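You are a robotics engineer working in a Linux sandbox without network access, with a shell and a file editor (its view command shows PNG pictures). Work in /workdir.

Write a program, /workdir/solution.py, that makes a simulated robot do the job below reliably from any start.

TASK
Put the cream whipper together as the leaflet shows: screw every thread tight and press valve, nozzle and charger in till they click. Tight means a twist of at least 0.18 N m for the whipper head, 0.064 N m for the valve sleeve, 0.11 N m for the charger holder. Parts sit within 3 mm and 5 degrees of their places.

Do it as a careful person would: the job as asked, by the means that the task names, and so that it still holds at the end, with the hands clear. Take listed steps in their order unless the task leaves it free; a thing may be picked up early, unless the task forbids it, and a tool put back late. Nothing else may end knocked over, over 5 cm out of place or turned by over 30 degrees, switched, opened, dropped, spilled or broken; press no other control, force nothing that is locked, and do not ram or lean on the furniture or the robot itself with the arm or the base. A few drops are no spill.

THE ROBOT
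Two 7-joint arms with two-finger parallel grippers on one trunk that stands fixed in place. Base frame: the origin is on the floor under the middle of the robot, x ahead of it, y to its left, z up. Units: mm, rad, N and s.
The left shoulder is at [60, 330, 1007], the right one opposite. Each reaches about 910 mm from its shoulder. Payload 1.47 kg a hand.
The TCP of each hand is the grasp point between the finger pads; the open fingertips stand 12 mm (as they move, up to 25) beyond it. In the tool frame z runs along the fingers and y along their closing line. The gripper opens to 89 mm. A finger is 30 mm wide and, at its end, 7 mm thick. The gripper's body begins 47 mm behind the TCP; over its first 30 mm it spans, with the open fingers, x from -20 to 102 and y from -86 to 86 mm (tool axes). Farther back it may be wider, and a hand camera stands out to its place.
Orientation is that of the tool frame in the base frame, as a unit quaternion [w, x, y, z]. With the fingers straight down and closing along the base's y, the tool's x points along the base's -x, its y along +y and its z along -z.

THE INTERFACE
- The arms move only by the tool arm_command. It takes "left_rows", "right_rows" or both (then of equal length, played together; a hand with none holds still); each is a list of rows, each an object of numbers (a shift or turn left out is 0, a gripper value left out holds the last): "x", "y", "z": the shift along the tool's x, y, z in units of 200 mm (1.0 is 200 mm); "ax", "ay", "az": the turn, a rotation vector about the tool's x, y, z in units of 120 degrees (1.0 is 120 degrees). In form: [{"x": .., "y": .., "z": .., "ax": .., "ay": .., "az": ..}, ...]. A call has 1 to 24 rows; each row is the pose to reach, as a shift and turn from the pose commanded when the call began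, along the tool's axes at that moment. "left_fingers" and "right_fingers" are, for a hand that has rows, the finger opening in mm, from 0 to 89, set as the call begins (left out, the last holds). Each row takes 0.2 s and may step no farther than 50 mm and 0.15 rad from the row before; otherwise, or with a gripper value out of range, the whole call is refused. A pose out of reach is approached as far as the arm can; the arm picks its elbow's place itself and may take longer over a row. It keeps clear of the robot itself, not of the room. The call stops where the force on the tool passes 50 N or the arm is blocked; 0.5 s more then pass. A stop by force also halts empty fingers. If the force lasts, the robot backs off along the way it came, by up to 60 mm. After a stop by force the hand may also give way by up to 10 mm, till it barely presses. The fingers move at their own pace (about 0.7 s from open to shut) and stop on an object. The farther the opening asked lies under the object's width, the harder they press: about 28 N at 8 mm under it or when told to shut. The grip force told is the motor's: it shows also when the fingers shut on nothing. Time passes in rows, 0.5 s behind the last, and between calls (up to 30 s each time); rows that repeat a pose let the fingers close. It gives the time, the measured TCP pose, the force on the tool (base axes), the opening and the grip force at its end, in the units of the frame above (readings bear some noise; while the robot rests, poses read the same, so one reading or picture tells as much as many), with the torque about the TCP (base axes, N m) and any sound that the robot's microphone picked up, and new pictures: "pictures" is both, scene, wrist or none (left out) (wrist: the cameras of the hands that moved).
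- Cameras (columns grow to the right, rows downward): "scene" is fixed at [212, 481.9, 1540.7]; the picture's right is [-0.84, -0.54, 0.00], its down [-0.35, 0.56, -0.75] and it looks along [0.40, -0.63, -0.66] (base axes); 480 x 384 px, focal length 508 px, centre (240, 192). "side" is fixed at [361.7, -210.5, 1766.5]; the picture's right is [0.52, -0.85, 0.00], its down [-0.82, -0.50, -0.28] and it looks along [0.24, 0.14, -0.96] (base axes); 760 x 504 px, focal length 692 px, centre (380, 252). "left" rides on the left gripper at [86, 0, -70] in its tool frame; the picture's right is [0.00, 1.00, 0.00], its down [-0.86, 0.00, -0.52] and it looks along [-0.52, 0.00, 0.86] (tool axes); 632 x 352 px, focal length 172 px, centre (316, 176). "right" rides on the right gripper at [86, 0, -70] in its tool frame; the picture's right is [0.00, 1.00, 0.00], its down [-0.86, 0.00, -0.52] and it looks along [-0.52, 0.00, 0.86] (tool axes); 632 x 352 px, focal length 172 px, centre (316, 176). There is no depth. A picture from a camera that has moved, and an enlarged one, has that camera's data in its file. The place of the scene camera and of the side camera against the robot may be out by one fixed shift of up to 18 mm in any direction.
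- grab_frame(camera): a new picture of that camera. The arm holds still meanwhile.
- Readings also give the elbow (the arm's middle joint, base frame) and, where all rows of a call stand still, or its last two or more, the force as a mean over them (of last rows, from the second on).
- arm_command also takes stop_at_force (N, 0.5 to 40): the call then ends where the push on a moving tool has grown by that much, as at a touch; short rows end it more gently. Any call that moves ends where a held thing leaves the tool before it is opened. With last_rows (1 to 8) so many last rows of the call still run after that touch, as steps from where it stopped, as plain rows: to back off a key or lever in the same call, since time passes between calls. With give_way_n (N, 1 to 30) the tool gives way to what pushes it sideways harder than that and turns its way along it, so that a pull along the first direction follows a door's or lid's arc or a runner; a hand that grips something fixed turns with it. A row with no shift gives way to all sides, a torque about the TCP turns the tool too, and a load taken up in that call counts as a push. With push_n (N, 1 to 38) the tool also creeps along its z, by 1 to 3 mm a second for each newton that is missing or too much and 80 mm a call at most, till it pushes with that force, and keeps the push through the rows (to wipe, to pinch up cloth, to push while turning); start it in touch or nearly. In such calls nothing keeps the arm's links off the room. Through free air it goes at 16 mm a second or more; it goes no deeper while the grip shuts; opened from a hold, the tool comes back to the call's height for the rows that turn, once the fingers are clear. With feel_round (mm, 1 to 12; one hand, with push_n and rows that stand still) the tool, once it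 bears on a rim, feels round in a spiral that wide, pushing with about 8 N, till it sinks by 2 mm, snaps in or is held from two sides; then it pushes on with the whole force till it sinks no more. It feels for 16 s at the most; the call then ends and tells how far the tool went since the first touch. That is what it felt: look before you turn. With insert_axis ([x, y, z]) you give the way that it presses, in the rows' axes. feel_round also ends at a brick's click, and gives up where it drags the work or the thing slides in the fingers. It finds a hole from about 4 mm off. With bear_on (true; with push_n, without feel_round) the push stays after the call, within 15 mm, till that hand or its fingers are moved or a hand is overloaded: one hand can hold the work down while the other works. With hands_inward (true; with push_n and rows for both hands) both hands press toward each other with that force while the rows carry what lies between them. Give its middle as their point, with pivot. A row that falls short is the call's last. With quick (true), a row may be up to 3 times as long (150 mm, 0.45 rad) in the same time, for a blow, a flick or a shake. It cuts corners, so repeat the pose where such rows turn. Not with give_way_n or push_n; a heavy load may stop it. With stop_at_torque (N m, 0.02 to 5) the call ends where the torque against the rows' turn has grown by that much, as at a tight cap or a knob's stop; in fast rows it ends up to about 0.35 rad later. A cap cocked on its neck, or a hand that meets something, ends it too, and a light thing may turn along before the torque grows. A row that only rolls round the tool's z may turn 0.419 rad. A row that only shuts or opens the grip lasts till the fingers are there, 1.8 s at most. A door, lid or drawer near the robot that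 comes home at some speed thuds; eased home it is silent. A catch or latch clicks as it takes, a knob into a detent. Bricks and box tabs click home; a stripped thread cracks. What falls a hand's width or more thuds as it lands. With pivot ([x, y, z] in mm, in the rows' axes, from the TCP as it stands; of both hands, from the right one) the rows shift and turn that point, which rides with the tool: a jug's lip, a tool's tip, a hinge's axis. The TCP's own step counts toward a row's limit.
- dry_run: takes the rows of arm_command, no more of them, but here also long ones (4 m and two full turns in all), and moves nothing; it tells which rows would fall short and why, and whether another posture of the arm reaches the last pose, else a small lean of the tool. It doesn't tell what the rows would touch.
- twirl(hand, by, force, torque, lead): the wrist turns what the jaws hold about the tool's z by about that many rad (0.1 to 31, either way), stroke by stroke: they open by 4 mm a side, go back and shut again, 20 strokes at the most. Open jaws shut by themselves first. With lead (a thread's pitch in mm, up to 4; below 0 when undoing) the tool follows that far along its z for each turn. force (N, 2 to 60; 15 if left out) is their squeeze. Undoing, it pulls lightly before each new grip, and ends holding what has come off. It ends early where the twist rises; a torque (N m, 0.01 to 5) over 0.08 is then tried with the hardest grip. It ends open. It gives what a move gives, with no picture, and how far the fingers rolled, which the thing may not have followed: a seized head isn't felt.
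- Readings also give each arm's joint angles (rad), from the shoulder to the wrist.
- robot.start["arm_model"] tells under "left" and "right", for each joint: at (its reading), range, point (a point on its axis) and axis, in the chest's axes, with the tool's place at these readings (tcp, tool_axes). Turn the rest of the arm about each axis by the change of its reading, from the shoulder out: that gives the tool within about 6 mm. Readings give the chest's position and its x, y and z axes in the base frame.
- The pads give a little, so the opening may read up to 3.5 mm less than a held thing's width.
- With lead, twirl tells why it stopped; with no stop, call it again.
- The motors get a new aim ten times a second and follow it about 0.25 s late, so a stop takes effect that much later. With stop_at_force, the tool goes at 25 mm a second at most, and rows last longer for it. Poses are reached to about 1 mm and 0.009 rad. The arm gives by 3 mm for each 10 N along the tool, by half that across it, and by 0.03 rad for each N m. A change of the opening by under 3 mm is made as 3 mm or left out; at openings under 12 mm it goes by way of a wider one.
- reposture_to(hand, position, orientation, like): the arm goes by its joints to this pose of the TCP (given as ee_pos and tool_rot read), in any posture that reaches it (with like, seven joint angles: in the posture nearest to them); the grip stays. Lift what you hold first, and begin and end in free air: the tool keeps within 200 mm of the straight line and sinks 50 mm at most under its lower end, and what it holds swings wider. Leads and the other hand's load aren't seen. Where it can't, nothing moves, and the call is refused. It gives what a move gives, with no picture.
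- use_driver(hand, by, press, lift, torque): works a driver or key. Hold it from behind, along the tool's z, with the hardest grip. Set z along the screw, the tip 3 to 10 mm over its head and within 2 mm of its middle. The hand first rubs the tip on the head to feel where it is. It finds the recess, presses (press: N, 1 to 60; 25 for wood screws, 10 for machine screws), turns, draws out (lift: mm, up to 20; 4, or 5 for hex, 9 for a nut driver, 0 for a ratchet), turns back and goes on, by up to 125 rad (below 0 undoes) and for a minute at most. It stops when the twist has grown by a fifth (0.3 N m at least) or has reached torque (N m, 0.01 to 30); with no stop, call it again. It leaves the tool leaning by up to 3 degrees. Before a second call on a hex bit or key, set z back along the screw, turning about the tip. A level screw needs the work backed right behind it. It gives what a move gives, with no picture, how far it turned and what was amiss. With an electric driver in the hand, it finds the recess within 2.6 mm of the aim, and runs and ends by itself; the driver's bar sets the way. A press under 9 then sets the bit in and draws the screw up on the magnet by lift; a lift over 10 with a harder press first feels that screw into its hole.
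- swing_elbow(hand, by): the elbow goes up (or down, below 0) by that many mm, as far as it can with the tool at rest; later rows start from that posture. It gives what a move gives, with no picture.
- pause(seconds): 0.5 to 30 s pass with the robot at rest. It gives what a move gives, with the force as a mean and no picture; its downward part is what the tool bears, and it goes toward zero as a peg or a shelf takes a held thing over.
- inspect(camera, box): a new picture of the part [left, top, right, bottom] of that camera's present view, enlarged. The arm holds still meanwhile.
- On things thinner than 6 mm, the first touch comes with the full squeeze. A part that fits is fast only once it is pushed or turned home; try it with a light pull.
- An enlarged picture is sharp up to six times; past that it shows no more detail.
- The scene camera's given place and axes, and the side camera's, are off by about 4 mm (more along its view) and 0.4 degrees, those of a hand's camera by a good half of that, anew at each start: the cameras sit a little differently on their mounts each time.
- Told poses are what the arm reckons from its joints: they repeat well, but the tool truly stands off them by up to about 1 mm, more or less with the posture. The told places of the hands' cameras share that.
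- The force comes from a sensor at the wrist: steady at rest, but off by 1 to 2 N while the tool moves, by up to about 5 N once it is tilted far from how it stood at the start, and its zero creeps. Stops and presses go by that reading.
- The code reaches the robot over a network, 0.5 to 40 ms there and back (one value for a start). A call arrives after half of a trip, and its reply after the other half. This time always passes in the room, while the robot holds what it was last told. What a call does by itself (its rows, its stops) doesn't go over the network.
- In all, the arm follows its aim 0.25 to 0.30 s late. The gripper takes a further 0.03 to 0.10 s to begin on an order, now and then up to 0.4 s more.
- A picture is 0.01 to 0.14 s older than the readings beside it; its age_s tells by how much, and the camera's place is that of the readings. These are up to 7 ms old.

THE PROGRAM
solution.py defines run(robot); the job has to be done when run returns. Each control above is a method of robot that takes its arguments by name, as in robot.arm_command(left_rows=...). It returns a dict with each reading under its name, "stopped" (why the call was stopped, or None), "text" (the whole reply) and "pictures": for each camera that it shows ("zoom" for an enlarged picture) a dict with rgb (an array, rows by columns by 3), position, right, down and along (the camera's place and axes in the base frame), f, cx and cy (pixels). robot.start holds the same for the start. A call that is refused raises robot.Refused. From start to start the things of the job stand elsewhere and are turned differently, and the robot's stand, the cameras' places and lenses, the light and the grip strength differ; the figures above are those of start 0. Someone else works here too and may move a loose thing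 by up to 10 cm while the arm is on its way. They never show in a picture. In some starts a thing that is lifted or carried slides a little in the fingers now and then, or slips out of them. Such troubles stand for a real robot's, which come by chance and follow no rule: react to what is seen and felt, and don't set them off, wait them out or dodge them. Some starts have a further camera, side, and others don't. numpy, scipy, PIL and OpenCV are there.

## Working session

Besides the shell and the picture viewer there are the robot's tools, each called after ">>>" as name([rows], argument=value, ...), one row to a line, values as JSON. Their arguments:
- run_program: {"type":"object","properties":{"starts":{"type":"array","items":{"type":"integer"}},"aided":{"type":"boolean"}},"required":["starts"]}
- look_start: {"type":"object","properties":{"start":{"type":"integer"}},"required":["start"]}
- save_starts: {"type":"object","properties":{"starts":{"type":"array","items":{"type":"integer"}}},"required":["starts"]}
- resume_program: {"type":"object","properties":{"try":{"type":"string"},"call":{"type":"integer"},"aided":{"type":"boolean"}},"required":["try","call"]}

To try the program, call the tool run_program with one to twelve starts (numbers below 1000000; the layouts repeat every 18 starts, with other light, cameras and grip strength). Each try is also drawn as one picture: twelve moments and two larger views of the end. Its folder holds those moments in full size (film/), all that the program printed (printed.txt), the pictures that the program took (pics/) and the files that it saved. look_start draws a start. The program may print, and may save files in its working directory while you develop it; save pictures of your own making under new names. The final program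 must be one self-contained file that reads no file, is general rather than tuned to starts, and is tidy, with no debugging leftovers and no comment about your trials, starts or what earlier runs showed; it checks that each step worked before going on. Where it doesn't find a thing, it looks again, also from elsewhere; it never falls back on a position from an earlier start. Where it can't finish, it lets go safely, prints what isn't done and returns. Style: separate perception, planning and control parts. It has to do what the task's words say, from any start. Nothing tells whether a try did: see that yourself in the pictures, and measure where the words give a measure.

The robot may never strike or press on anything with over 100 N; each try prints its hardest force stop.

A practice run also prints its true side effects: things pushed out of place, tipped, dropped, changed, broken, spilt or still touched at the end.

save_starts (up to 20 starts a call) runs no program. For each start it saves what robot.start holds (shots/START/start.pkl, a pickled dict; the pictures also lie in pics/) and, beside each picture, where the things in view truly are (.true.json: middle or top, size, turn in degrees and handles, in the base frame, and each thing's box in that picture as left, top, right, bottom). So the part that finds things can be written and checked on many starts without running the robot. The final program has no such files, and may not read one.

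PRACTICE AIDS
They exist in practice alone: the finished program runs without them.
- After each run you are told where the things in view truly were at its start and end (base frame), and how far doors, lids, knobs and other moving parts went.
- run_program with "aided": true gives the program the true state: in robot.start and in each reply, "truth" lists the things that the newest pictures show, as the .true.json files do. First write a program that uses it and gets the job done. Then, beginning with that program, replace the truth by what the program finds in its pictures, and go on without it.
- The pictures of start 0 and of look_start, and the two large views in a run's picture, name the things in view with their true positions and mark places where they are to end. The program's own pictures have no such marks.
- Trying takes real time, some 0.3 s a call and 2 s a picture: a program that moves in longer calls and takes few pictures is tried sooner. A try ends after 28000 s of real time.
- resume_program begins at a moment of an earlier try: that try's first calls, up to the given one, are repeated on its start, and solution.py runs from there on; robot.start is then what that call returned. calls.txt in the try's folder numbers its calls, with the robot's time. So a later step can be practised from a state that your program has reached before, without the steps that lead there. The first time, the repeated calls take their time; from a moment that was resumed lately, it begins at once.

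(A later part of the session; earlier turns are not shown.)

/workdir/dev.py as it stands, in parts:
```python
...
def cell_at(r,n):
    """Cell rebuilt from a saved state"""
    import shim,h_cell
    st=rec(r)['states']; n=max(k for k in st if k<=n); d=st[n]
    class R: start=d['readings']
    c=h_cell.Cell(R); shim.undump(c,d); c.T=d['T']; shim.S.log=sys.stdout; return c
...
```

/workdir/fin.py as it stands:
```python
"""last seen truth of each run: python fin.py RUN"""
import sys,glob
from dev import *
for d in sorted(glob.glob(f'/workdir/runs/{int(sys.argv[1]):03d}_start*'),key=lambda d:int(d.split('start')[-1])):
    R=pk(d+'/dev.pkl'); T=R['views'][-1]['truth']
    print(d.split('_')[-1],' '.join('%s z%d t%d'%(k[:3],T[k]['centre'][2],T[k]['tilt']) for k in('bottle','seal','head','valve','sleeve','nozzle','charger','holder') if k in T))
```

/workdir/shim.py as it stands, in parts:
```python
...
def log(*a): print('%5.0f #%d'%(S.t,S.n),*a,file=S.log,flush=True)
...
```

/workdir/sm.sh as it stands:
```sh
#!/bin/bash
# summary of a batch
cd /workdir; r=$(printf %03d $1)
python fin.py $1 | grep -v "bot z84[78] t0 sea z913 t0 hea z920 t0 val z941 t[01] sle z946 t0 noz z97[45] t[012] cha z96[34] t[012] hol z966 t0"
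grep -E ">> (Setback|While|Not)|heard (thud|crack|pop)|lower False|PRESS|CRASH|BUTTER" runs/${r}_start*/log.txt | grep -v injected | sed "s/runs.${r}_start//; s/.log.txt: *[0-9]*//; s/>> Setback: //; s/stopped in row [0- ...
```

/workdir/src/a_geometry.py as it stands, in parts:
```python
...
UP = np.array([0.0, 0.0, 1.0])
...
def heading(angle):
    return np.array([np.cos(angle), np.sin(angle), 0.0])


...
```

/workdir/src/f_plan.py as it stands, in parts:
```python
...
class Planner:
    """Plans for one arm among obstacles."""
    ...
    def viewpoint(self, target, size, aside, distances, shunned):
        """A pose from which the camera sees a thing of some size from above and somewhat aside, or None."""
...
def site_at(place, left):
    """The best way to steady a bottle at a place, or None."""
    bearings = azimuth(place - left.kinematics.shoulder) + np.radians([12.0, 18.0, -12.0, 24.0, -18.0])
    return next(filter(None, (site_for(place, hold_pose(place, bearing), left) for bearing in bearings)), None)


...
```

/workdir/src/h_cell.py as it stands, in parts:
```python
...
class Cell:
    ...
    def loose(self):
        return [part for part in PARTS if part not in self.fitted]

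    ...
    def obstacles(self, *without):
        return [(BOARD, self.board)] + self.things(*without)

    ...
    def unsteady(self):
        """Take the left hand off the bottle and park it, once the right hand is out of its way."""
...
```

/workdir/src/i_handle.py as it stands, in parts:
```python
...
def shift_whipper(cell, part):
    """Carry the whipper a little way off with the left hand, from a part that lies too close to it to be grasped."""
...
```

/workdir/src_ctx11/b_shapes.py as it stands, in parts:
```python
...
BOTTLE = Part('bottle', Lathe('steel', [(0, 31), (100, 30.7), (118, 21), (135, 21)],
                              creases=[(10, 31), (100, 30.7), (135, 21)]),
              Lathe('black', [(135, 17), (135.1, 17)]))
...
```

```bash
cd /workdir; cat src/h_cell.py; cat src/g_arm.py
```

```text
from g_arm import *
# ---8<---
# ============================================================================ control: the two arms and what they know

PARKS = {'left': Pose([330.0, 330.0, 1120.0], tool_axes(0.0, 0.2)),
         'right': Pose([330.0, -400.0, 1120.0], tool_axes(0.0, 0.2))}
LOOKOUTS = {'left': [Pose([440.0, 130.0, 1155.0], tool_axes(0.0, 0.45)), Pose([480.0, 30.0, 1130.0], tool_axes(0.0, 0.7))],
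            'right': [Pose([x, y, z], tool_axes(bearing, lean)) for x, y, z, bearing, lean in
                      ((455, -180, 1155, 0.0, 0.55), (455, 120, 1155, 0.0, 0.55),
                       (580, -400, 1155, 0.6, 0.4), (500, -560, 1155, 0.0, 0.45), (580, -30, 1130, 0.0, 0.15))]}
RIGHTMOST = -760.0


class Cell:
    """The two arms and what is known of the table before them."""

    def __init__(self, robot):
        readings = dict(robot.start)
        self.left, self.right = Arm(robot, 'left', readings), Arm(robot, 'right', readings)
        self.room = self.board = self.site = None
        self.poses = {}
        self.fitted = [BOTTLE]
        self.steadying, self.setbacks = False, 0
        self.calibrated, self.examined, self.fast = set(), set(), set()
        self.failed_grasps = {part: [] for part in PARTS}
        self.used_places = {part: [] for part in PARTS}
        self.empty_places = {part: [] for part in PARTS}
        self.attempts, self.doubts, self.poor_holds = (dict.fromkeys(PARTS, 0) for _ in range(3))

    def other(self, arm):
        return self.left if arm is self.right else self.right

    def note(self, part, pose):
        """Record where a part is; what is fitted to the bottle goes with it."""
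        self.poses[part] = pose
        if part is BOTTLE:
            self.poses.update({member: pose * SEATS[member].place for member in self.fitted})

    def forget(self, part):
        """Give up a part's place as mistaken, so that the next search looks elsewhere first."""
        self.empty_places[part].append(self.poses.pop(part)(part.middle))
        self.examined.discard(part)

    def doubt(self, part):
        """Have a part looked at again; the third time its place is given up."""
        self.examined.discard(part)
        self.doubts[part] += 1
        if self.doubts[part] % 3 == 0:
            self.forget(part)

    def seat(self, part):
        return self.poses[BOTTLE] * SEATS[part].place

    def is_on_seat(self, part, pose):
        """Whether a part in some pose stands on its seat, fast or not."""
        held = self.seat(part).inverse() * pose
        off_centre, upright = (10.0, 0.8) if part is SEAL else (5.5, 0.94)
        highest = max(SEATS[part].entry - 2.0, 9.0)
        return np.hypot(*held.p[:2]) < off_centre and held.z[2] > upright and -7.0 < held.p[2] < highest

    def loose(self):
        return [part for part in PARTS if part not in self.fitted]

    def may_lie(self, part, points):
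        """Which points are on the table and not where a close look has just missed a part."""
        apart = [np.linalg.norm((points - place)[..., :2], axis=-1) > 30.0 for place in self.empty_places[part]]
        return np.all([self.room.may_hold(points)] + apart, axis=0)

    def ground_gap(self, part, pose):
        """How far a part in some pose would be from resting on the table or the board."""
        return float(clearance(pose(part.skin), 0.0, [(self.room.table, Pose([0, 0, 0])), (BOARD, self.board)]))

    def things(self, *without):
        return [(part, pose) for part, pose in self.poses.items() if part not in without]

    def obstacles(self, *without):
        return [(BOARD, self.board)] + self.things(*without)

    def planner(self, arm, *without):
        """A planner among the known things and the other arm, which is taken as parked unless it steadies the bottle."""
        other = self.other(arm)
        park = PARKS[other.side]
        body = other.body() if self.steadying else arm_body(other.kinematics, other.kinematics.inverse(park), park, 89.0)
        return Planner(arm.kinematics, self.room, self.obstacles(*without) + body)

    def travel(self, arm, goal):
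        """Take a hand to a pose with the other arm out of its way; an empty hand ends with the elbow up."""
        if not self.steadying:
            self.park(self.other(arm))
        self.take_route(arm, goal)
        if not arm.load and not self.straighten(arm):
            self.park(arm)
            self.take_route(arm, goal)
            self.straighten(arm)

    def take_route(self, arm, goal):
        arm.missed_goals.append(goal)
        legs = self.planner(arm).route(arm.aim, arm.joints, goal, arm.opening, arm.load)
        if legs is None:
            raise Setback('there is no free way for the hand')
        poses, step = [], 45.0 if not arm.load else 8.0 if arm.load.part is BOTTLE else 25.0
        for leg in legs:
            poses += Planner.leg(*leg, step)
            poses.append(poses[-1])
        arm.expect_free(arm.play(poses[:-1]))
        if np.linalg.norm(arm.pose.p - goal.p) > 6.0 or np.linalg.norm(turn_vector(arm.pose.R.T @ goal.R)) > 0.08:
            raise Setback('the hand fell short of its goal')
        arm.missed_goals.pop()

    def straighten(self, arm):
        """Rows let the posture drift: bring the elbow back if the hand has room to sway. False if it is far gone."""
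        if abs(arm.joints[2]) > 0.8:
            arm.call('swing_elbow', hand=arm.side, by=300.0)
        joints = arm.kinematics.inverse(arm.aim)
        drift = 0.0 if joints is None else np.abs(joints - arm.joints).max()
        if 0.3 < drift < 1.4:
            sway = [arm.kinematics.forward(arm.joints + share * (joints - arm.joints)) for share in (0.25, 0.5, 0.75)]
            if self.planner(arm).gap(sway, arm.opening).min() > 14.0:
                with contextlib.suppress(Setback):
                    arm.reposture(arm.aim)
        return drift < 1.4

    def park(self, arm):
        park = PARKS[arm.side]
        if np.linalg.norm(arm.aim.p - park.p) > 10.0:
            if self.room:
                self.take_route(arm, park)
                self.straighten(arm)
            arm.reposture(park)

    def unsteady(self):
        """Take the left hand off the bottle and park it, once the right hand is out of its way."""
        if self.steadying:
            with contextlib.suppress(Setback):
                self.park(self.right)
            self.left.grip(85.0)
            for pose in hold_path(self.site.hold)[-2::-1]:
                if pose.p[2] > self.left.aim.p[2]:
                    self.left.go(pose)
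            self.left.reposture(PARKS['left'])
            self.steadying = False


# ============================================================================ control: looking

def calibrate(cell, arm):
    for pose in LOOKOUTS[arm.side]:
        if arm not in cell.calibrated:
            look_out(cell, arm, pose)
            if arm.calibrate():
                cell.calibrated.add(arm)
    if arm not in cell.calibrated:
        raise Setback(f'the {arm.side} camera does not show its fingers')


def look_out(cell, arm, pose):
    if cell.room:
        cell.travel(arm, pose)
    else:
        cell.park(cell.other(arm))
    arm.reposture(pose)


def survey(cell):
    """Look over the whole table, from more and more sides, until every part is found."""
    cell.unsteady()
    calibrate(cell, cell.right)
    views = []
    for pose in LOOKOUTS['right']:
        look_out(cell, cell.right, pose)
        views.append(cell.right.panorama())
        if len(views) < 2:
            continue
        if cell.room is None:
            cell.room, cell.board = find_room(views)
        corners = np.array([[cell.room.front - 40.0, RIGHTMOST], [cell.room.front + 380.0, cell.room.left + 50.0]])
        for part in (BOTTLE, HEAD, SEAL, HOLDER, CHARGER, SLEEVE, NOZZLE, VALVE):
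            if part not in cell.poses:
                found = locate(part, views, corners.mean(axis=0), np.ptp(corners, axis=0) / 2,
                               functools.partial(cell.may_lie, part), cell.things())
                found = cell.room.admitted(part, found)
                if found and found[0].support > (FAINT if pose is LOOKOUTS['right'][-1] else SURE):
                    cell.note(part, found[0].pose)
        if len(cell.poses) == len(PARTS):
            return
    cell.empty_places = {part: [] for part in PARTS}
    raise Setback('not found: ' + ', '.join(part.name for part in PARTS if part not in cell.poses))


def find_room(views):
    front, left = find_table(views)
    scale, leaflet = find_back_row(views, front, left)
    board = find_board(views, np.array([front + 140.0, left - 330.0]), np.array([80.0, 260.0]))
    return Room(front, left, scale, leaflet), board


def viewpoints(cell, arm, part, distances):
    """Poses that show a part from two sides, other ones after a setback, and a lying holder from one end too."""
    planner, pose = cell.planner(arm), cell.poses[part]

    def from_side(aside):
        return planner.viewpoint(pose(part.middle), part.span, 0.6 * aside, distances, arm.missed_goals)

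    outward = unit((pose(part.middle) - arm.kinematics.shoulder) * [1, 1, 0])
    across = rot_z(0.5 * np.sin(2.4 * cell.setbacks)) @ np.cross(UP, outward)
    tools = [from_side(side * across) for side in (-1, 1)]
    if part is HOLDER and abs(pose.z @ outward) > 0.6 and all(tools):
        tools.append(from_side(-np.sign(pose.z @ outward) * pose.z))
    return sorted(filter(None, tools), key=lambda tool: np.linalg.norm(tool.p - arm.aim.p))


def best_eye(cell, part):
    """The arm whose camera gets the better view of a part."""
    for distances in ((200.0, 245.0, 300.0), (370.0, 450.0)):
        for arm in [cell.right] if cell.steadying else [cell.right, cell.left]:
            if len(viewpoints(cell, arm, part, distances)) >= 2:
                return arm
    return cell.right


def blockers_of(cell, part):
    """The things that may hide a part."""
    middle = cell.poses[part](part.middle)
    near = [(other, pose) for other, pose in cell.things(part)
            if np.linalg.norm(pose(other.middle) - middle) < other.span + part.span + 0.6 * other.length]
    if SCALE.distance(cell.room.scale.local(middle)) < part.span + 10.0:
        near.append((SCALE, cell.room.scale))
    return near + (cell.left.body()[:1] if cell.steadying else [])


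def examine(cell, part, arm=None):
    """Look at a part closely from two sides, and farther afield if it isn't there; gives the close views."""
    arm = arm or best_eye(cell, part)
    calibrate(cell, arm)
    wide = False
    for _ in range(4):
        before, views = cell.poses[part](part.middle), []
        for pose in viewpoints(cell, arm, part, (300.0, 370.0, 450.0) if wide else (200.0, 245.0, 300.0, 370.0, 450.0)):
            cell.travel(arm, pose)
            views.append(arm.look(before, 560.0 if wide else max(250.0, 3.2 * part.length)))
        sighting = recognise(cell, part, views, 140.0 if wide else 60.0) if views else None
        if sighting:
            cell.note(part, sighting.pose)
            if not wide and np.linalg.norm(sighting.pose(part.middle) - before) < 35.0:
                refit_surroundings(cell, part, views)
                cell.examined.add(part)
                return views
        elif wide:
            break
        wide = sighting is None
    cell.forget(part)
    raise Setback(f'the {part.name} is not where it was')


def recognise(cell, part, views, reach):
    """The best sighting of a part near where it was, or None."""
    pose, blockers = cell.poses[part], blockers_of(cell, part)

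    def around(floor=TABLE, allowed=cell.room.may_hold):
        return locate(part, views, pose(part.middle), np.array([reach, reach]), allowed, cell.things(part), floor)

    def over_head(points):
        return np.linalg.norm((points - cell.seat(HEAD).p)[..., :2], axis=-1) < HEAD.radius + 12.0

    def sunk_in_head(seen):
        return HEAD.solids[0].distance(cell.seat(HEAD).local(seen(part.skin))).min() < -4.5

    if part in SLENDER and BOTTLE in cell.poses and pose.p[2] > TABLE + BOTTLE.length:
        sight_whipper(cell, views, [(part, pose)])
        found = refine(part, [pose, cell.seat(part)], views, blockers)
        if found[0].support < PLAUSIBLE or not cell.is_on_seat(part, found[0].pose):
            found += around() + around(cell.seat(HEAD).p[2] + HEAD.length + 4.0, over_head)
        found = [sighting for sighting in found if not sunk_in_head(sighting.pose)]
    else:
        found = refine(part, variants(part, pose), views, blockers)
        if found[0].support < SURE or on_end(part, found[0].pose) or part not in cell.examined:
            found += around()
    best = max(cell.room.admitted(part, found), key=lambda sighting: sighting.support, default=Sighting(pose, 0.0))
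    if part is SEAL:
        # From above it looks alike either way up; the height of its flange tells.
        flipped = refine(part, [best.pose * Pose([0, 0, 17.0], rot_y(np.pi))], views, blockers)[0]
        best = min(best, flipped, key=lambda sighting: abs(cell.ground_gap(part, sighting.pose)) - sighting.pose.z[2])
    elif 1.5 < abs(cell.ground_gap(part, best.pose)) < 12.0:
        # One view tells no depth, or may take the part's shadow for the part: try the ground along each line of sight.
        sights = [best.pose(part.middle) - view.camera.p for view in views]
        starts = [best.pose.shifted(-cell.ground_gap(part, best.pose) / sight[2] * sight) for sight in sights]
        choices = [best, refine(part, starts, views, blockers)[0]] if len(views) > 1 else [best._replace(pose=starts[0])]
        best = max(choices, key=lambda sighting: sighting.support)
    return Sighting(seated(cell, part, best.pose, views, blockers), best.support) if best.support > PLAUSIBLE else None


def seated(cell, part, pose, views, blockers):
    """A sighted pose, corrected by the knowledge that the part rests on the table or the board."""
    for _ in range(2):
        if abs(cell.ground_gap(part, pose)) > 3.0:
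            break
        pose = levelled(part, pose)
        pose = pose.shifted(-cell.ground_gap(part, pose) * UP)
        pose = fit(part, pose, views, (2.0, 1.5), spread((3.0, 3.0, 0.01), (1e-3, 1e-3, 0.1)), blockers)
    return pose


def confirm(cell, arm, part, views):
    """A last look at a part from where the hand is, which adds to earlier views unless the part has moved."""
    pose, blockers = cell.poses[part], blockers_of(cell, part)
    view = arm.look(pose(part.middle), max(160.0, 2.8 * part.length))
    slack = spread(3.0, 1e-4 if part is BOTTLE and not overturned(part, pose) else 0.1)
    pose = fit(part, pose, views + [view], (3.0, 2.0, 1.0), slack, blockers)
    if support(part, pose, [view], blockers) < 0.22:
        raise Setback(f'the {part.name} has moved')
    cell.note(part, seated(cell, part, pose, views + [view], blockers))


def refit_surroundings(cell, part, views):
    """Bring the board, the scale and a part's neighbours up to date from close views of it."""
    middle = cell.poses[part](part.middle)
    if BOARD.distance(cell.board.local(middle)) < 60.0:
        cell.board = fit_level(BOARD, cell.board, views, (4.0, 2.0, 1.5), cell.things())
    if SCALE.distance(cell.room.scale.local(middle)) < 60.0:
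        cell.room.scale = fit_level(SCALE, cell.room.scale, views, (4.0, 2.0, 1.5), cell.things())
    for other, pose in cell.things(part, *cell.fitted):
        if other.distance(pose.local(middle)) < part.span + 25.0:
            blockers = blockers_of(cell, other)
            sighting = refine(other, [pose], views, blockers)[0]
            if sighting.support > SURE:
                cell.note(other, seated(cell, other, sighting.pose, views, blockers))


def sight_whipper(cell, views, blockers=(), yaw_slack=0.15):
    """Bring the whipper's place and turn up to date, and make the views agree on it; gives how well they bear it out."""
    members = [(part, SEATS[part].place) for part in cell.fitted]
    body, blockers = Assembly(members), list(blockers) + (cell.left.body()[:1] if cell.steadying else [])
    slack = spread((4.0, 4.0, 0.05), (1e-3, 1e-3, yaw_slack if HEAD in cell.fitted else 1e-4))
    pose = fit(body, cell.poses[BOTTLE], views, (5.0, 3.0, 1.5), slack, blockers)
    quality = support(body, pose, views, blockers)
    if quality > 0.2:
        cell.note(BOTTLE, pose)
        for view in views if len(views) > 1 else ():
            shown = fit(body, pose, [view], (4.0, 2.0, 1.5), spread((3.0, 3.0, 0.01), 1e-4, view.camera.R), blockers)
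            view.camera = view.camera.shifted(pose.p - shown.p)
    return quality


def sight_load(cell, arm):
    """See how the load sits in the fingers now; the first two holds in which it shows poorly are given up."""
    part, held = arm.load.part, arm.load.held
    view = arm.look(arm.pose(held(part.middle)), max(110.0, 2.6 * part.length))
    sighting = find_in_hand(part, held, view)
    if sighting.support < (0.36 if cell.poor_holds[part] < 2 else 0.2):
        cell.poor_holds[part] += 1
        raise Setback(f'the {part.name} does not show well in the hand')
    arm.load = arm.load._replace(held=sighting.pose)
from f_plan import *
# ---8<---
# ============================================================================ control: one arm

class Setback(Exception):
    """A step went wrong in a way that a fresh look and another try may mend."""


class Arm:
    """Moves one arm to absolute poses and takes pictures with its hand camera."""

    def __init__(self, robot, side, readings):
        self.robot, self.side, self.readings = robot, side, readings
        chest = Pose(readings['chest position'], np.array(readings['chest axes']).T)
        self.kinematics = Kinematics(readings['arm_model'][side], chest)
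        self.mount, self.wood = CAMERA_MOUNT, None
        self.aim, self.load = self.pose, None
        self.sounds, self.missed_goals = [], []

    def reading(self, name):
        return np.array(self.readings[f'{self.side}_{name}'], float)

    @property
    def pose(self):
        return Pose(self.reading('ee_pos'), Rotation.from_quat(np.roll(self.reading('tool_rot'), -1)).as_matrix())

    @property
    def opening(self):
        return float(self.reading('grip_width'))

    @property
    def joints(self):
        return self.reading('joint angles')

    def has_hold(self):
        """Whether the fingers press on something; their force dips for a moment when a load slides."""
        if self.reading('grip_force') <= 1.0:
            self.call('pause', seconds=0.8)
        return self.reading('grip_force') > 1.0 and self.opening > 5.0

    def body(self):
        return arm_body(self.kinematics, self.joints, self.pose, self.opening)

    def call(self, name, **arguments):
        try:
            reply = getattr(self.robot, name)(**arguments)
        except self.robot.Refused as reason:
            raise Setback(f'{name} was refused: {reason}') from None
        self.readings.update(reply)
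        self.sounds += re.findall('[a-z]+', str(reply.get('heard') or ''))
        return reply

    # ------------------------------------------------------------------------ moving

    def follow(self, poses, fingers=None, **options):
        """Play poses as the rows of one call."""
        start, rows = self.aim, []
        for pose in poses:
            step = start.inverse() * pose
            values = np.r_[step.p / 200.0, turn_vector(step.R) / np.radians(120.0)]
            rows.append(dict(zip(('x', 'y', 'z', 'ax', 'ay', 'az'), values.tolist())))
        options[f'{self.side}_rows'] = rows
        if fingers is not None:
            options[f'{self.side}_fingers'] = float(np.clip(fingers, 0.0, 89.0))
        reply = self.call('arm_command', **options)
        self.aim = poses[-1]
        strayed = np.linalg.norm(self.aim.p - self.pose.p) > 1.8 + 0.4 * np.linalg.norm(self.reading('force'))
        if "on the row's line" in str(reply['stopped']):
            way = unit(self.aim.p - start.p)
            self.aim = Pose(start.p + (self.pose.p - start.p) @ way * way, self.aim.R)
        elif reply['stopped'] or 'push_n' in options or strayed:
            self.aim = self.pose
        elif len(poses) > 2:
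            self.aim = self.aim.shifted(0.25 * (self.pose.p - self.aim.p))
        return reply

    def play(self, poses, fingers=None, **options):
        """Play any number of poses, until a stop; a load that has only slid in the fingers is carried on."""
        alarms = 0
        while True:
            batch = poses[:24]
            reply, done = self.follow(batch, fingers, **options), len(batch)
            if 'left the tool' in str(reply['stopped']) and (not self.load or self.has_hold()) and alarms < 5:
                gaps = [np.linalg.norm(pose.p - self.aim.p) + 150.0 * np.linalg.norm(pose.R - self.aim.R) for pose in batch]
                done, alarms = int(np.argmin(gaps)), alarms + 1
            elif reply['stopped'] or done == len(poses):
                return reply
            poses = poses[done:]

    def move(self, goal, step=25.0, fingers=None, **options):
        """Go straight to a pose."""
        start, twist = self.aim, turn_vector(goal.R @ self.aim.R.T)
        count = int(np.ceil(max(np.linalg.norm(goal.p - start.p) / step, np.linalg.norm(twist) / 0.14, 1.0)))
        shares = np.arange(1, count + 1) / count
        return self.play([Pose(start.p + k * (goal.p - start.p), turn(k * twist) @ start.R) for k in shares],
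                         fingers, **options)

    def go(self, goal, step=25.0, fingers=None):
        """Go straight to a pose through free air."""
        self.expect_free(self.move(goal, step, fingers))

    def expect_free(self, reply):
        if reply['stopped']:
            raise Setback(reply['stopped'].split(';')[0])
        if self.load and not self.has_hold():
            raise Setback(f'the {self.load.part.name} has slipped out of the fingers')

    def touch(self, goal, force=4.0, step=2.0):
        """Creep toward a pose until something is felt; gives the distance that is left."""
        reply = self.move(goal, step, stop_at_force=force)
        if reply['stopped'] and 'as much as was asked' not in reply['stopped']:
            self.expect_free(reply)
        return float(np.linalg.norm(goal.p - self.aim.p))

    def reposture(self, goal):
        """Go to a pose by the joints, ending with the elbow up."""
        joints = self.kinematics.inverse(goal)
        if joints is None:
            raise Setback('a pose is out of reach')
        reply = self.call('reposture_to', hand=self.side, position=goal.p.tolist(), like=joints.tolist(),
                          orientation=np.roll(Rotation.from_matrix(goal.R).as_quat(), 1).tolist())
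        self.aim = self.pose if reply['stopped'] else goal
        self.expect_free(reply)

    def grip(self, opening):
        return self.follow([self.aim], opening)

    def spread(self, opening):
        """Set the empty fingers; small changes go by way of a wider opening."""
        if 0.6 < abs(self.opening - opening) < 3.5:
            self.grip(opening + 7.0 if opening < 80.0 else opening - 7.0)
        if abs(self.opening - opening) > 0.6:
            self.grip(opening)

    def twist(self):
        """The torque that resists a clockwise turn about the vertical, as a mean of several readings."""
        return float(np.mean([self.call('pause', seconds=0.5)[f'{self.side}_ft_torque'][2] for _ in range(3)]))

    # ------------------------------------------------------------------------ looking

    def picture(self, box):
        return self.call('inspect', camera=self.side, box=[float(edge) for edge in box])['pictures']['zoom']

    def view(self, picture):
        return View(picture, self.pose.p, self.opening, self.mount, self.wood)

    def look(self, point, field=260.0):
        """An enlarged picture centred on a point, about field mm wide there."""
        q = (self.pose * self.mount).local(point)
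        half = FRAME_SIZE / np.clip(FRAME_SIZE[0] * np.linalg.norm(q) / (FOCAL_LENGTH * field), 1.0, 6.0) / 2
        centre = np.clip(FRAME_SIZE / 2 + FOCAL_LENGTH * q[:2] / max(q[2], 1.0), half, FRAME_SIZE - half)
        return self.view(self.picture(np.r_[centre - half, centre + half]))

    def panorama(self):
        """The upper middle of the camera's view, joined from nine enlarged pictures."""
        size = FRAME_SIZE / 4.4
        corners = [np.array([FRAME_SIZE[0] / 2 + (i - 1.5) * size[0], j * size[1]]) for j in range(3) for i in range(3)]
        whole = self.picture(np.r_[0, 0, FRAME_SIZE])
        return self.view(stitch(whole, [self.picture(np.r_[corner, corner + size]) for corner in corners]))

    def calibrate(self):
        """Learn the camera's colour cast from the table ahead and its place from the open fingers."""
        self.spread(89.0)
        self.mount, self.wood = CAMERA_MOUNT, None
        self.wood = self.view(self.picture(np.r_[0, 0, FRAME_SIZE])).wood
        views = [self.look(self.pose([0.0, side * 44.5, 5.0]), 112.0) for side in (1, -1)]
        self.mount, share = calibrate_mount(views)
        return share > 0.6
```

```bash
cd /workdir; cat >> shim.py <<'EOF'
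def shifts(names):
    """dev: when a part's turn has come, shift the whipper away from it"""
    f=J.fit_next; todo=list(names)
    def w(c):
        part=c.loose()[0]
        if todo and part.name==todo[0]:
            todo.pop(0); c.unsteady(); b=c.poses[BOTTLE].p; log('PRESS SHIFT',part.name,b); shift_whipper(c,part); log('PRESS SHIFTED',c.poses[BOTTLE].p-b,'inset %.0f'%(c.poses[BOTTLE].p[0]-c.room.front)); return
        return f(c)
    J.fit_next=w
EOF
cat > solution.py <<'EOF'
import sys; sys.path[:0]=['/workdir']
import shim,random
def run(robot):
    k=int(abs(robot.start['right_ee_pos'][0]*10))%3
    shim.shifts([['head','nozzle'],['valve','holder'],['sleeve','charger']][k])
    shim.run(robot)
EOF
grep -n "Shape('\|Part('" src/b_shapes.py | cut -c1-80
```

```text
201:BOTTLE = Part('bottle', Lathe('steel', [(0, 31), (100, 30.7), (118, 21), (13
204:SEAL = Part('seal', Lathe('red', [(0, 16.3), (7, 16.5), (7.01, 21), (10, 21)
205:HEAD = Part('head', Lathe('steel', [(0, 28), (28, 27.7)], creases=[(0, 22.5)
209:VALVE = Part('valve', Lathe('blue', [(0, 3), (1.3, 4), (10, 4), (10.01, 6.8)
210:SLEEVE = Part('sleeve', Lathe('black', [(0, 11), (25, 11), (28, 10.3), (28.0
211:NOZZLE = Part('nozzle', Lathe('white', [(0, 9), (16, 9), (36, 5.8)], creases
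212:CHARGER = Part('charger', Lathe('gold', [(0, 3.6), (0.7, 4.25), (8, 4.25), (
214:HOLDER = Part('holder', Lathe('black', [(0, 13.4), (70, 13.4), (75, 11)], cr
225:BOARD = Shape('board', Block('wood', (-85, -105, 0), (85, 105, 10)),
230:SCALE = Shape('scale', Plate('white', [(13.5, 20), (18, 20)], (90, 65)))
232:LEAFLET = Shape('leaflet', Block('white', (0, -LEAFLET_HALF_WIDTH, 0), (4, L
```

>>> run_program(starts=[137,138,139,140], aided=true)

```text
start 137: the program ran to its end; ended at 992 s after 609 calls; force stops 0; side effects: none; picture: runs/061_start137/film.png
truly, at the start (base frame, mm): whipper bottle middle [616.0, -86.0, 847.0], turned -90.0 degrees; red seal middle [484.0, 4.0, 785.0], turned -174.0 degrees; whipper head middle [663.0, 24.0, 800.0], turned 75.0 degrees; blue valve middle [587.0, 139.0, 797.0], turned 175.0 degrees; valve sleeve middle [604.0, 320.0, 791.0], turned -144.0 degrees; star nozzle middle [661.0, 335.0, 788.0], turned 136.0 degrees; cream charger middle [545.0, 201.0, 799.0], turned -93.0 degrees; charger holder middle [633.0, 92.0, 803.0], turned 33.0 degrees
truly, at the end (base frame, mm): whipper bottle middle [579.0, -352.0, 847.0], turned -101.0 degrees; red seal middle [579.0, -352.0, 913.0], turned 169.0 degrees; whipper head middle [588.0, -355.0, 920.0], turned -105.0 degrees; blue valve middle [583.0, -337.0, 941.0], turned -133.0 degrees; valve sleeve middle [583.0, -337.0, 946.0], turned -106.0 degrees; star nozzle middle [550.0, -21.0, 788.0], turned 0.0 degrees; cream charger middle [491.0, -59.0, 789.0], turned -98.0 degrees; charger holder middle [650.0, -101.0, 793.0], turned -179.0 degrees; teaspoon middle [842.0, -376.0, 834.0], turned -75.0 degrees; small black cup middle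 [848.0, -405.0, 808.0], turned -90.0 degrees; blender speed dial middle [857.0, -591.0, 857.0], turned to 0.0 degrees (shut 0.0, open 135.0)
truly, parts that move: kitchen scale tare button slides from 0 (shut) to 2 (open) mm: -0 at the start, -0 to -0 on the way, -0 at the end; blender speed dial turns from 0 (shut) to 135 (open) degrees: 0 at the start, 0 to 0 on the way, 0 at the end; pulse button slides from 0 (shut) to 3 (open) mm: -0 at the start, -0 to -0 on the way, -0 at the end

start 138: the program ran to its end; ended at 1251 s after 748 calls; force stops 0; side effects: none; picture: runs/061_start138/film.png
truly, at the start (base frame, mm): whipper bottle middle [686.0, -60.0, 847.0], turned -110.0 degrees; red seal middle [570.0, 338.0, 785.0], turned 171.0 degrees; whipper head middle [552.0, 10.0, 800.0], turned 53.0 degrees; blue valve middle [650.0, 47.0, 787.0], turned 90.0 degrees; valve sleeve middle [518.0, 96.0, 791.0], turned 92.0 degrees; star nozzle middle [520.0, 231.0, 788.0], turned -133.0 degrees; cream charger middle [731.0, 291.0, 796.0], turned -35.0 degrees; charger holder middle [519.0, 191.0, 793.0], turned 43.0 degrees
truly, at the end (base frame, mm): whipper bottle middle [583.0, -329.0, 847.0], turned -52.0 degrees; red seal middle [583.0, -329.0, 913.0], turned 140.0 degrees; whipper head middle [591.0, -329.0, 920.0], turned -95.0 degrees; blue valve middle [584.0, -313.0, 941.0], turned -82.0 degrees; valve sleeve middle [584.0, -313.0, 946.0], turned -2.0 degrees; star nozzle middle [584.0, -313.0, 974.0], turned 19.0 degrees; cream charger middle [581.0, -343.0, 963.0], turned -85.0 degrees; charger holder middle [581.0, -343.0, 966.0], turned -76.0 degrees
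truly, parts that move: kitchen scale tare button slides from 0 (shut) to 2 (open) mm: -0 at the start, -0 to -0 on the way, -0 at the end; blender speed dial turns from 0 (shut) to 135 (open) degrees: 0 at the start, 0 to 0 on the way, 0 at the end

start 139: the program ran to its end; ended at 1292 s after 769 calls; force stops 0; side effects: none; picture: runs/061_start139/film.png
truly, at the start (base frame, mm): whipper bottle middle [691.0, -221.0, 847.0], turned -87.0 degrees; red seal middle [601.0, -124.0, 785.0], turned -90.0 degrees; whipper head middle [644.0, 199.0, 800.0], turned 82.0 degrees; blue valve middle [529.0, 111.0, 787.0], turned 166.0 degrees; valve sleeve middle [539.0, -105.0, 791.0], turned 170.0 degrees; star nozzle middle [707.0, 151.0, 788.0], turned 148.0 degrees; cream charger middle [760.0, -56.0, 789.0], turned -89.0 degrees; charger holder middle [601.0, -270.0, 793.0], turned 60.0 degrees; whipper parts board middle [645.0, 25.0, 794.0], turned -90.0 degrees
truly, at the end (base frame, mm): whipper bottle middle [583.0, -267.0, 847.0], turned -94.0 degrees; red seal middle [583.0, -266.0, 913.0], turned -89.0 degrees; whipper head middle [592.0, -267.0, 920.0], turned -92.0 degrees; blue valve middle [584.0, -251.0, 941.0], turned -85.0 degrees; valve sleeve middle [584.0, -251.0, 946.0], turned -55.0 degrees; star nozzle middle [584.0, -251.0, 974.0], turned -70.0 degrees; cream charger middle [583.0, -282.0, 964.0], turned -82.0 degrees; charger holder middle [583.0, -281.0, 966.0], turned -105.0 degrees
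truly, parts that move: kitchen scale tare button slides from 0 (shut) to 2 (open) mm: -0 at the start, -0 to -0 on the way, -0 at the end; blender speed dial turns from 0 (shut) to 135 (open) degrees: 0 at the start, 0 to 0 on the way, 0 at the end

start 140: the program ran to its end; ended at 1259 s after 752 calls; force stops 0; side effects: none; picture: runs/061_start140/film.png
truly, at the start (base frame, mm): whipper bottle middle [661.0, -143.0, 847.0], turned -82.0 degrees; red seal middle [741.0, -31.0, 785.0], turned -120.0 degrees; whipper head middle [647.0, 96.0, 810.0], turned -36.0 degrees; blue valve middle [519.0, -7.0, 787.0], turned 120.0 degrees; valve sleeve middle [610.0, -76.0, 791.0], turned 98.0 degrees; star nozzle middle [726.0, 137.0, 799.0], turned 128.0 degrees; cream charger middle [606.0, 298.0, 789.0], turned 111.0 degrees; charger holder middle [524.0, 36.0, 793.0], turned 47.0 degrees
truly, at the end (base frame, mm): whipper bottle middle [584.0, -266.0, 847.0], turned -118.0 degrees; red seal middle [584.0, -266.0, 913.0], turned -131.0 degrees; whipper head middle [592.0, -267.0, 920.0], turned -93.0 degrees; blue valve middle [585.0, -250.0, 941.0], turned -118.0 degrees; valve sleeve middle [585.0, -250.0, 946.0], turned -92.0 degrees; star nozzle middle [584.0, -250.0, 974.0], turned -114.0 degrees; cream charger middle [583.0, -281.0, 964.0], turned -106.0 degrees; charger holder middle [583.0, -281.0, 966.0], turned -78.0 degrees
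truly, parts that move: kitchen scale tare button slides from 0 (shut) to 2 (open) mm: -0 at the start, -0 to -0 on the way, -0 at the end; blender speed dial turns from 0 (shut) to 135 (open) degrees: 0 at the start, 0 to 0 on the way, 0 at the end
```

```bash
cd /workdir; ./sm.sh 61; tail -60 runs/061_start137/log.txt | cut -c1-200
```

```text
start137 bot z847 t0 sea z913 t0 hea z920 t0 val z941 t0 sle z946 t0 noz z788 t90 cha z789 t90 hol z793 t90

137: #242 PRESS SHIFT head [ 579.7 -335.5 780.1] #271 PRESS SHIFTED [-60.3 -14.2 -0.1] inset 70 #297 the fingers met something on their way to the head. #501 PRESS SHIFT nozzle [ 519.1 -351.4 780.1] #538 PRESS SHIFTED [60.1 -1.2 -0.1] inset 130 #547 the left hand cannot get at the bottle. #573 the left hand cannot get at the bottle. #590 the left hand cannot get at the bottle. #609 the left hand cannot get at the bottle.
138: #186 the charger cannot be laid down there. #364 PRESS swivel -1.11 #384 PRESS SHIFT valve [ 631.4 -291.5 780. ] #410 PRESS SHIFTED [-47.4 -34.9 -0. ] inset 84 #593 PRESS SHIFT holder [ 582.8 -326.9 780.1] #616 the whipper cannot be moved away from the holder.
139: #355 PRESS SHIFT valve [ 628.2 -290.2 780. ] #382 PRESS SHIFTED [-48.3 -35.3 -0. ] inset 82 #609 PRESS SHIFT holder [ 579. -326.1 780.1] #639 PRESS SHIFTED [ 6. 59.7 -0.1] inset 87
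140: #328 PRESS swivel 0.68 #350 PRESS SHIFT valve [ 626.9 -288.3 780. ] #377 PRESS SHIFTED [-49. -37.3 -0. ] inset 80 #594 PRESS SHIFT holder [ 577.7 -325.5 780. ] #626 PRESS SHIFTED [ 5.3 59.6 -0. ] inset 85
  741 #443   whipper s0.67 head at [ 527.9 -353.8  920.1] tilt0 az-107 ERR[-0.1  0.2  0.1] t0 dyaw-2
  741 #443 SCREW sleeve
  812 #487   stroke True 107 107 187
  814 #490 -
  820 #494   whipper s0.67 head at [ 527.7 -354.   920.1] tilt0 az-107 ERR[-0.3  0.   0.1] t0 dyaw-2
  820 #494   see sleeve at [ 523.4 -335.9  946.5] tilt1 az-107 ERR[-0.6  0.1  0.5] t0 s1.13 [492, 494]
  820 #494   whipper s0.67 head at [ 527.7 -353.9  920.1] tilt0 az-107 ERR[-0.3  0.1  0.1] t0 dyaw-2
  820 #494 >> The sleeve is fitted.
  820 #494 -
  833 #501 PRESS SHIFT nozzle [ 519.1 -351.4  780.1]
  833 #501 STEADY
  838 #506   see bottle at [ 519.5 -351.8  847.5] tilt0 az-107 ERR[ 0.5 -0.8  0.5] t0 s0.77 [503, 506]
  838 #506   whipper s0.57 head at [ 528.1 -353.9  920. ] tilt0 az-105 ERR[0.1 0.1 0. ] t0 dyaw-0
  865 #520   whipper s0.63 head at [ 527.3 -352.9  920. ] tilt0 az-104 ERR[-0.7  1.1  0. ] t0 dyaw1
  872 #522   steady w60.9 f27.6 [ 519.4 -351.7  780. ]
  897 #538   see bottle at [ 579.2 -352.5  847.5] tilt0 az-104 ERR[ 0.2 -0.5  0.5] t0 s0.78 [535, 538]
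  897 #538 PRESS SHIFTED [60.1 -1.2 -0.1] inset 130
  897 #538 -
  901 #542   see nozzle at [550.1 -21.3 788.9] tilt90 az90 ERR[ 0.1 -0.3  0.9] t90 s1.00 [540, 542]
  901 #542 -
  901 #542 STEADY
  907 #547   see bottle at [ 579.4 -352.9  847.5] tilt0 az-104 ERR[ 0.4 -0.9  0.5] t0 s0.77 [544, 547]
  907 #547   whipper s0.58 head at [ 587.8 -354.9  920. ] tilt0 az-105 ERR[-0.2  0.1  0. ] t0 dyaw-0
  907 #547 >> Setback: the left hand cannot get at the bottle.
  907 #547 -
  915 #552   see holder at [ 649.9 -101.   793.4] tilt90 az90 ERR[-0.1  0.   0.4] t90 s1.02 [550, 552]
  915 #552 -
  922 #557   see charger NONE [555, 557]
  927 #561   see charger at [491.1 -58.8 789. ] tilt90 az-8 ERR[ 0.1  0.2 -0. ] t90 s1.05 [559, 561]
  933 #565   see charger at [491.5 -58.7 789. ] tilt90 az-8 ERR[ 0.5  0.3 -0. ] t90 s1.00 [563, 565]
  933 #565 -
  938 #569   see nozzle at [550.3 -21.1 788.9] tilt90 az90 ERR[ 0.3 -0.1  0.9] t90 s1.01 [567, 569]
  938 #569 -
  938 #569 STEADY
  944 #573   see bottle at [ 579.3 -352.6  847.5] tilt0 az-105 ERR[ 0.3 -0.6  0.5] t0 s0.82 [571, 573]
  944 #573   whipper s0.61 head at [ 587.8 -355.   920. ] tilt0 az-106 ERR[-0.2  0.   0. ] t0 dyaw-1
  944 #573 >> Setback: the left hand cannot get at the bottle.
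  944 #573 -
  952 #577   see holder at [ 649.8 -100.9  793.4] tilt90 az91 ERR[-0.2  0.1  0.4] t90 s0.97 [575, 577]
  952 #577 -
  956 #581   see charger at [491.6 -59.2 789. ] tilt90 az-8 ERR[ 0.6 -0.2 -0. ] t90 s1.01 [579, 581]
  956 #581 -
  960 #585   see nozzle at [550.4 -21.2 788.9] tilt90 az90 ERR[ 0.4 -0.2  0.9] t90 s1.01 [583, 585]
  960 #585 -
  960 #585 STEADY
  967 #590   see bottle at [ 579.1 -352.7  847.5] tilt0 az-106 ERR[ 0.1 -0.7  0.5] t0 s0.76 [587, 590]
  967 #590   whipper s0.56 head at [ 587.6 -354.6  920. ] tilt0 az-105 ERR[-0.4  0.4  0. ] t0 dyaw-0
  967 #590 >> Setback: the left hand cannot get at the bottle.
  967 #590 -
  976 #595   see holder at [ 649.5 -100.8  793.4] tilt90 az90 ERR[-0.5  0.2  0.4] t90 s1.01 [592, 595]
  976 #595 -
  980 #599   see charger at [491.7 -58.9 789. ] tilt90 az-8 ERR[0.7 0.1 0. ] t90 s1.01 [597, 599]
  980 #599 -
  983 #603   see nozzle at [550.1 -21.2 788.9] tilt90 az90 ERR[ 0.1 -0.2  0.9] t90 s1.03 [601, 603]
  983 #603 -
  983 #603 STEADY
  992 #609   see bottle at [ 579.1 -352.5  847.5] tilt0 az-105 ERR[ 0.1 -0.5  0.5] t0 s0.82 [606, 609]
  992 #609   whipper s0.59 head at [ 587.7 -354.6  920. ] tilt0 az-105 ERR[-0.3  0.4  0. ] t0 dyaw-0
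  992 #609 >> Setback: the left hand cannot get at the bottle.
  992 #609 END real 898s cpu 126s
```

```bash
cd /workdir; sed -n 1,60p dev.py | cut -c1-220
```

```text
import pickle,json,glob,numpy as np,cv2
def load(s): return pickle.load(open(f'/workdir/shots/{s}/start.pkl','rb'))
def truth(s):
    T={}
    for f in glob.glob(f'/workdir/shots/{s}/pics/*.true.json'):
        for t in json.load(open(f))['things']: T[t['name']]=t
    return T
def proj(p,X):
    d=np.asarray(X,float)-np.asarray(p['position'])
    z=d@np.asarray(p['along'])
    return np.stack([p['cx']+p['f']*(d@np.asarray(p['right']))/z,p['cy']+p['f']*(d@np.asarray(p['down']))/z],-1)
def ortho(p,z=780,xr=(350,1000),yr=(-500,600),res=2):
    xs=np.arange(xr[1],xr[0],-res);ys=np.arange(yr[1],yr[0],-res)
    X=np.stack(np.broadcast_arrays(xs[:,None],ys[None],z),-1)
    uv=proj(p,X).astype(np.float32)-0.5
    return cv2.remap(p['rgb'],uv[...,0],uv[...,1],cv2.INTER_LINEAR)
def grid(ims,n):
    h=max(i.shape[0] for i in ims);w=max(i.shape[1] for i in ims)
    ims=[np.pad(i,((0,h-i.shape[0]),(0,w-i.shape[1]),(0,0))) for i in ims]
    while len(ims)%n: ims.append(np.zeros_like(ims[0]))
    return np.vstack([np.hstack(ims[i:i+n]) for i in range(0,len(ims),n)])
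def save(name,rgb): cv2.imwrite(f'/workdir/view/{name}.png',np.ascontiguousarray(rgb[:,:,::-1]))
def pic(path):
    p=json.load(open(path.replace('.png','.json')))
    p={k:(np.array(v) if isinstance(v,list) else v) for k,v in p.items()}
    p['rgb']=cv2.imread(path)[:,:,::-1].copy();return p
def plane(p,o,ex,ey,xr,yr,res,step=10,lab=True):
    xs=np.arange(xr[0],xr[1],res);ys=np.arange(yr[0],yr[1],res)
    X=np.asarray(o,float)+xs[None,:,None]*np.asarray(ex)+ys[:,None,None]*np.asarray(ey)
    uv=proj(p,X).astype(np.float32)-0.5
    im=cv2.remap(p['rgb'],uv[...,0],uv[...,1],cv2.INTER_CUBIC)
    im=(255*(im/255.)**0.6).astype(np.uint8);ov=im.copy()
    for x in np.arange(np.ceil(xr[0]/step)*step,xr[1],step):
        u=int(round((x-xr[0])/res));cv2.line(ov,(u,0),(u,im.shape[0]),(0,255,255),1)
        if lab:cv2.putText(im,'%g'%x,(u+1,10),0,0.33,(255,255,0),1)
    for y in np.arange(np.ceil(yr[0]/step)*step,yr[1],step):
        v=int(round((y-yr[0])/res));cv2.line(ov,(0,v),(im.shape[1],v),(0,255,255),1)
        if lab:cv2.putText(im,'%g'%y,(0,v-1),0,0.33,(255,255,0),1)
    return cv2.addWeighted(im,0.75,ov,0.25,0)
def pk(f): return pickle.load(open(f,'rb'))
def data(s): return pk(f'/workdir/runs/00{6 if s<9 else 7}_start{s}/data.pkl')
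def mk(p,mount=None,wood=None):
    from c_fit import View,CAMERA_MOUNT
    return View(p,p['tcp'][0],p.get('w',88.8),mount or CAMERA_MOUNT,wood)
def mosaic(D,h,mount=None):
    from c_fit import stitch
    return mk(stitch(D[h+'_full'],D[h+'_tiles']),mount)
def top(v,z=790,xr=(380,900),yr=(-450,480),res=1.0):
    xs=np.arange(xr[1],xr[0],-res);ys=np.arange(yr[1],yr[0],-res)
    X=np.stack(np.broadcast_arrays(xs[:,None],ys[None],z),-1)
    return cv2.remap(v.rgb,v.project(X).astype(np.float32),None,cv2.INTER_LINEAR)
import sys; sys.path.insert(0,'/workdir/src'); np.set_printoptions(precision=2,suppress=True)

def draw(v,items,centre=None,size=None,out=None,gamma=0.7):
    """items: (shape,pose[,colour])"""
    from c_fit import visible
    k=1 if size is None else out/size
    im=(255*(v.rgb/255.)**gamma).astype(np.uint8); o=np.zeros(2)
    if centre is not None:
        u=v.project(np.asarray(centre,float)); o=u-size/2
```

```bash
cd /workdir; sed -n 60,120p dev.py | cut -c1-220
```

```text
        u=v.project(np.asarray(centre,float)); o=u-size/2
        im=cv2.warpAffine(im,np.array([[k,0,-o[0]*k],[0,k,-o[1]*k]]),(out,out),flags=cv2.INTER_CUBIC)
    im=np.ascontiguousarray(im)
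    for it in items:
        ol=it[0] if len(it)==1 else visible(it[0].outline(it[1],v.camera.p,2.0),v)
        for u in (v.project(ol.points)-o)*k: cv2.circle(im,(int(round(u[0]*4)),int(round(u[1]*4))),3,it[2] if len(it)>2 else (0,255,0),-1,cv2.LINE_AA,2)
    return im
def txt(im,t,y=11): cv2.putText(im,t,(2,y),0,0.4,(255,255,0),1,cv2.LINE_AA); return im
def over(s,D=None):
    from a_geometry import Pose
    D=D or data(s); M=pk('/workdir/mounts.pkl')
    return [mosaic(D,h,Pose(*M[s,h])) for h in('left','right')],D['truth']
def rdir(r): return glob.glob(f'/workdir/runs/{int(r):03d}_start*')[0] if str(r).isdigit() else f'/workdir/runs/{r}'
_R={}
def rec(r):
    if r not in _R: _R[r]=pk(rdir(r)+'/dev.pkl')
    return _R[r]
def rview(r,n):
    from c_fit import View,Pose
    e=[v for v in rec(r)['views'] if v['n']==n][-1]
    rgb=cv2.imdecode(e['rgb'],1) if e['rgb'] is not None else cv2.imread(sorted(glob.glob(rdir(r)+'/pics/*_zoom.png'),key=lambda f:int(f.split('/')[-1].split('_')[0]))[e['k']])[:,:,::-1].copy()
    v=View(dict(e['meta'],rgb=rgb),e['tcp'],e['opening'],Pose(*e['mount']),e['wood']); v.e=e; v.n=n; return v
def cell_at(r,n):
    """Cell rebuilt from a saved state"""
    import shim,h_cell
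    st=rec(r)['states']; n=max(k for k in st if k<=n); d=st[n]
    class R: start=d['readings']
    c=h_cell.Cell(R); shim.undump(c,d); c.T=d['T']; shim.S.log=sys.stdout; return c
def film(r,ks,n=3,f=0.5):
    fs=sorted(glob.glob(rdir(r)+'/film/*.png')); save('a',grid([cv2.resize(cv2.imread(fs[k])[:,:,::-1],None,fx=f,fy=f,interpolation=cv2.INTER_AREA) for k in ks],n))
```

```bash
cd /workdir; cat > t0.py <<'EOF'
from dev import *
from j_job import *
c=cell_at('061_start137',545)
left=Planner(c.left.kinematics,c.room,c.obstacles(*c.fitted))
print(c.poses[BOTTLE].p,c.room.front,c.left.kinematics.shoulder)
for y in range(-200,-460,-20):
    print(y,''.join('#' if site_at(np.array([x,y,780.]),left) else '.' for x in range(500,700,10)))
p=np.array([579.3,-352.7,780.])
s=site_at(p,left); print(s and s.place)
if s: print(Planner(c.right.kinematics, c.room, c.obstacles() + s.body).viewpoint(p + 90.0 * UP, 70.0, heading(-np.pi / 2), (260.0, 320.0, 400.0), []))
EOF
python t0.py
```

```text
[ 579.2 -352.5  780. ] 449.5 [  59.9  329.9 1007. ]
-200 ####################
-220 ####################
-240 ####################
-260 ##################..
-280 ################....
-300 ##############......
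-320 ############........
-340 ##########..........
-360 #######.............
-380 ####................
-400 #...................
-420 ....................
-440 ....................
None
```

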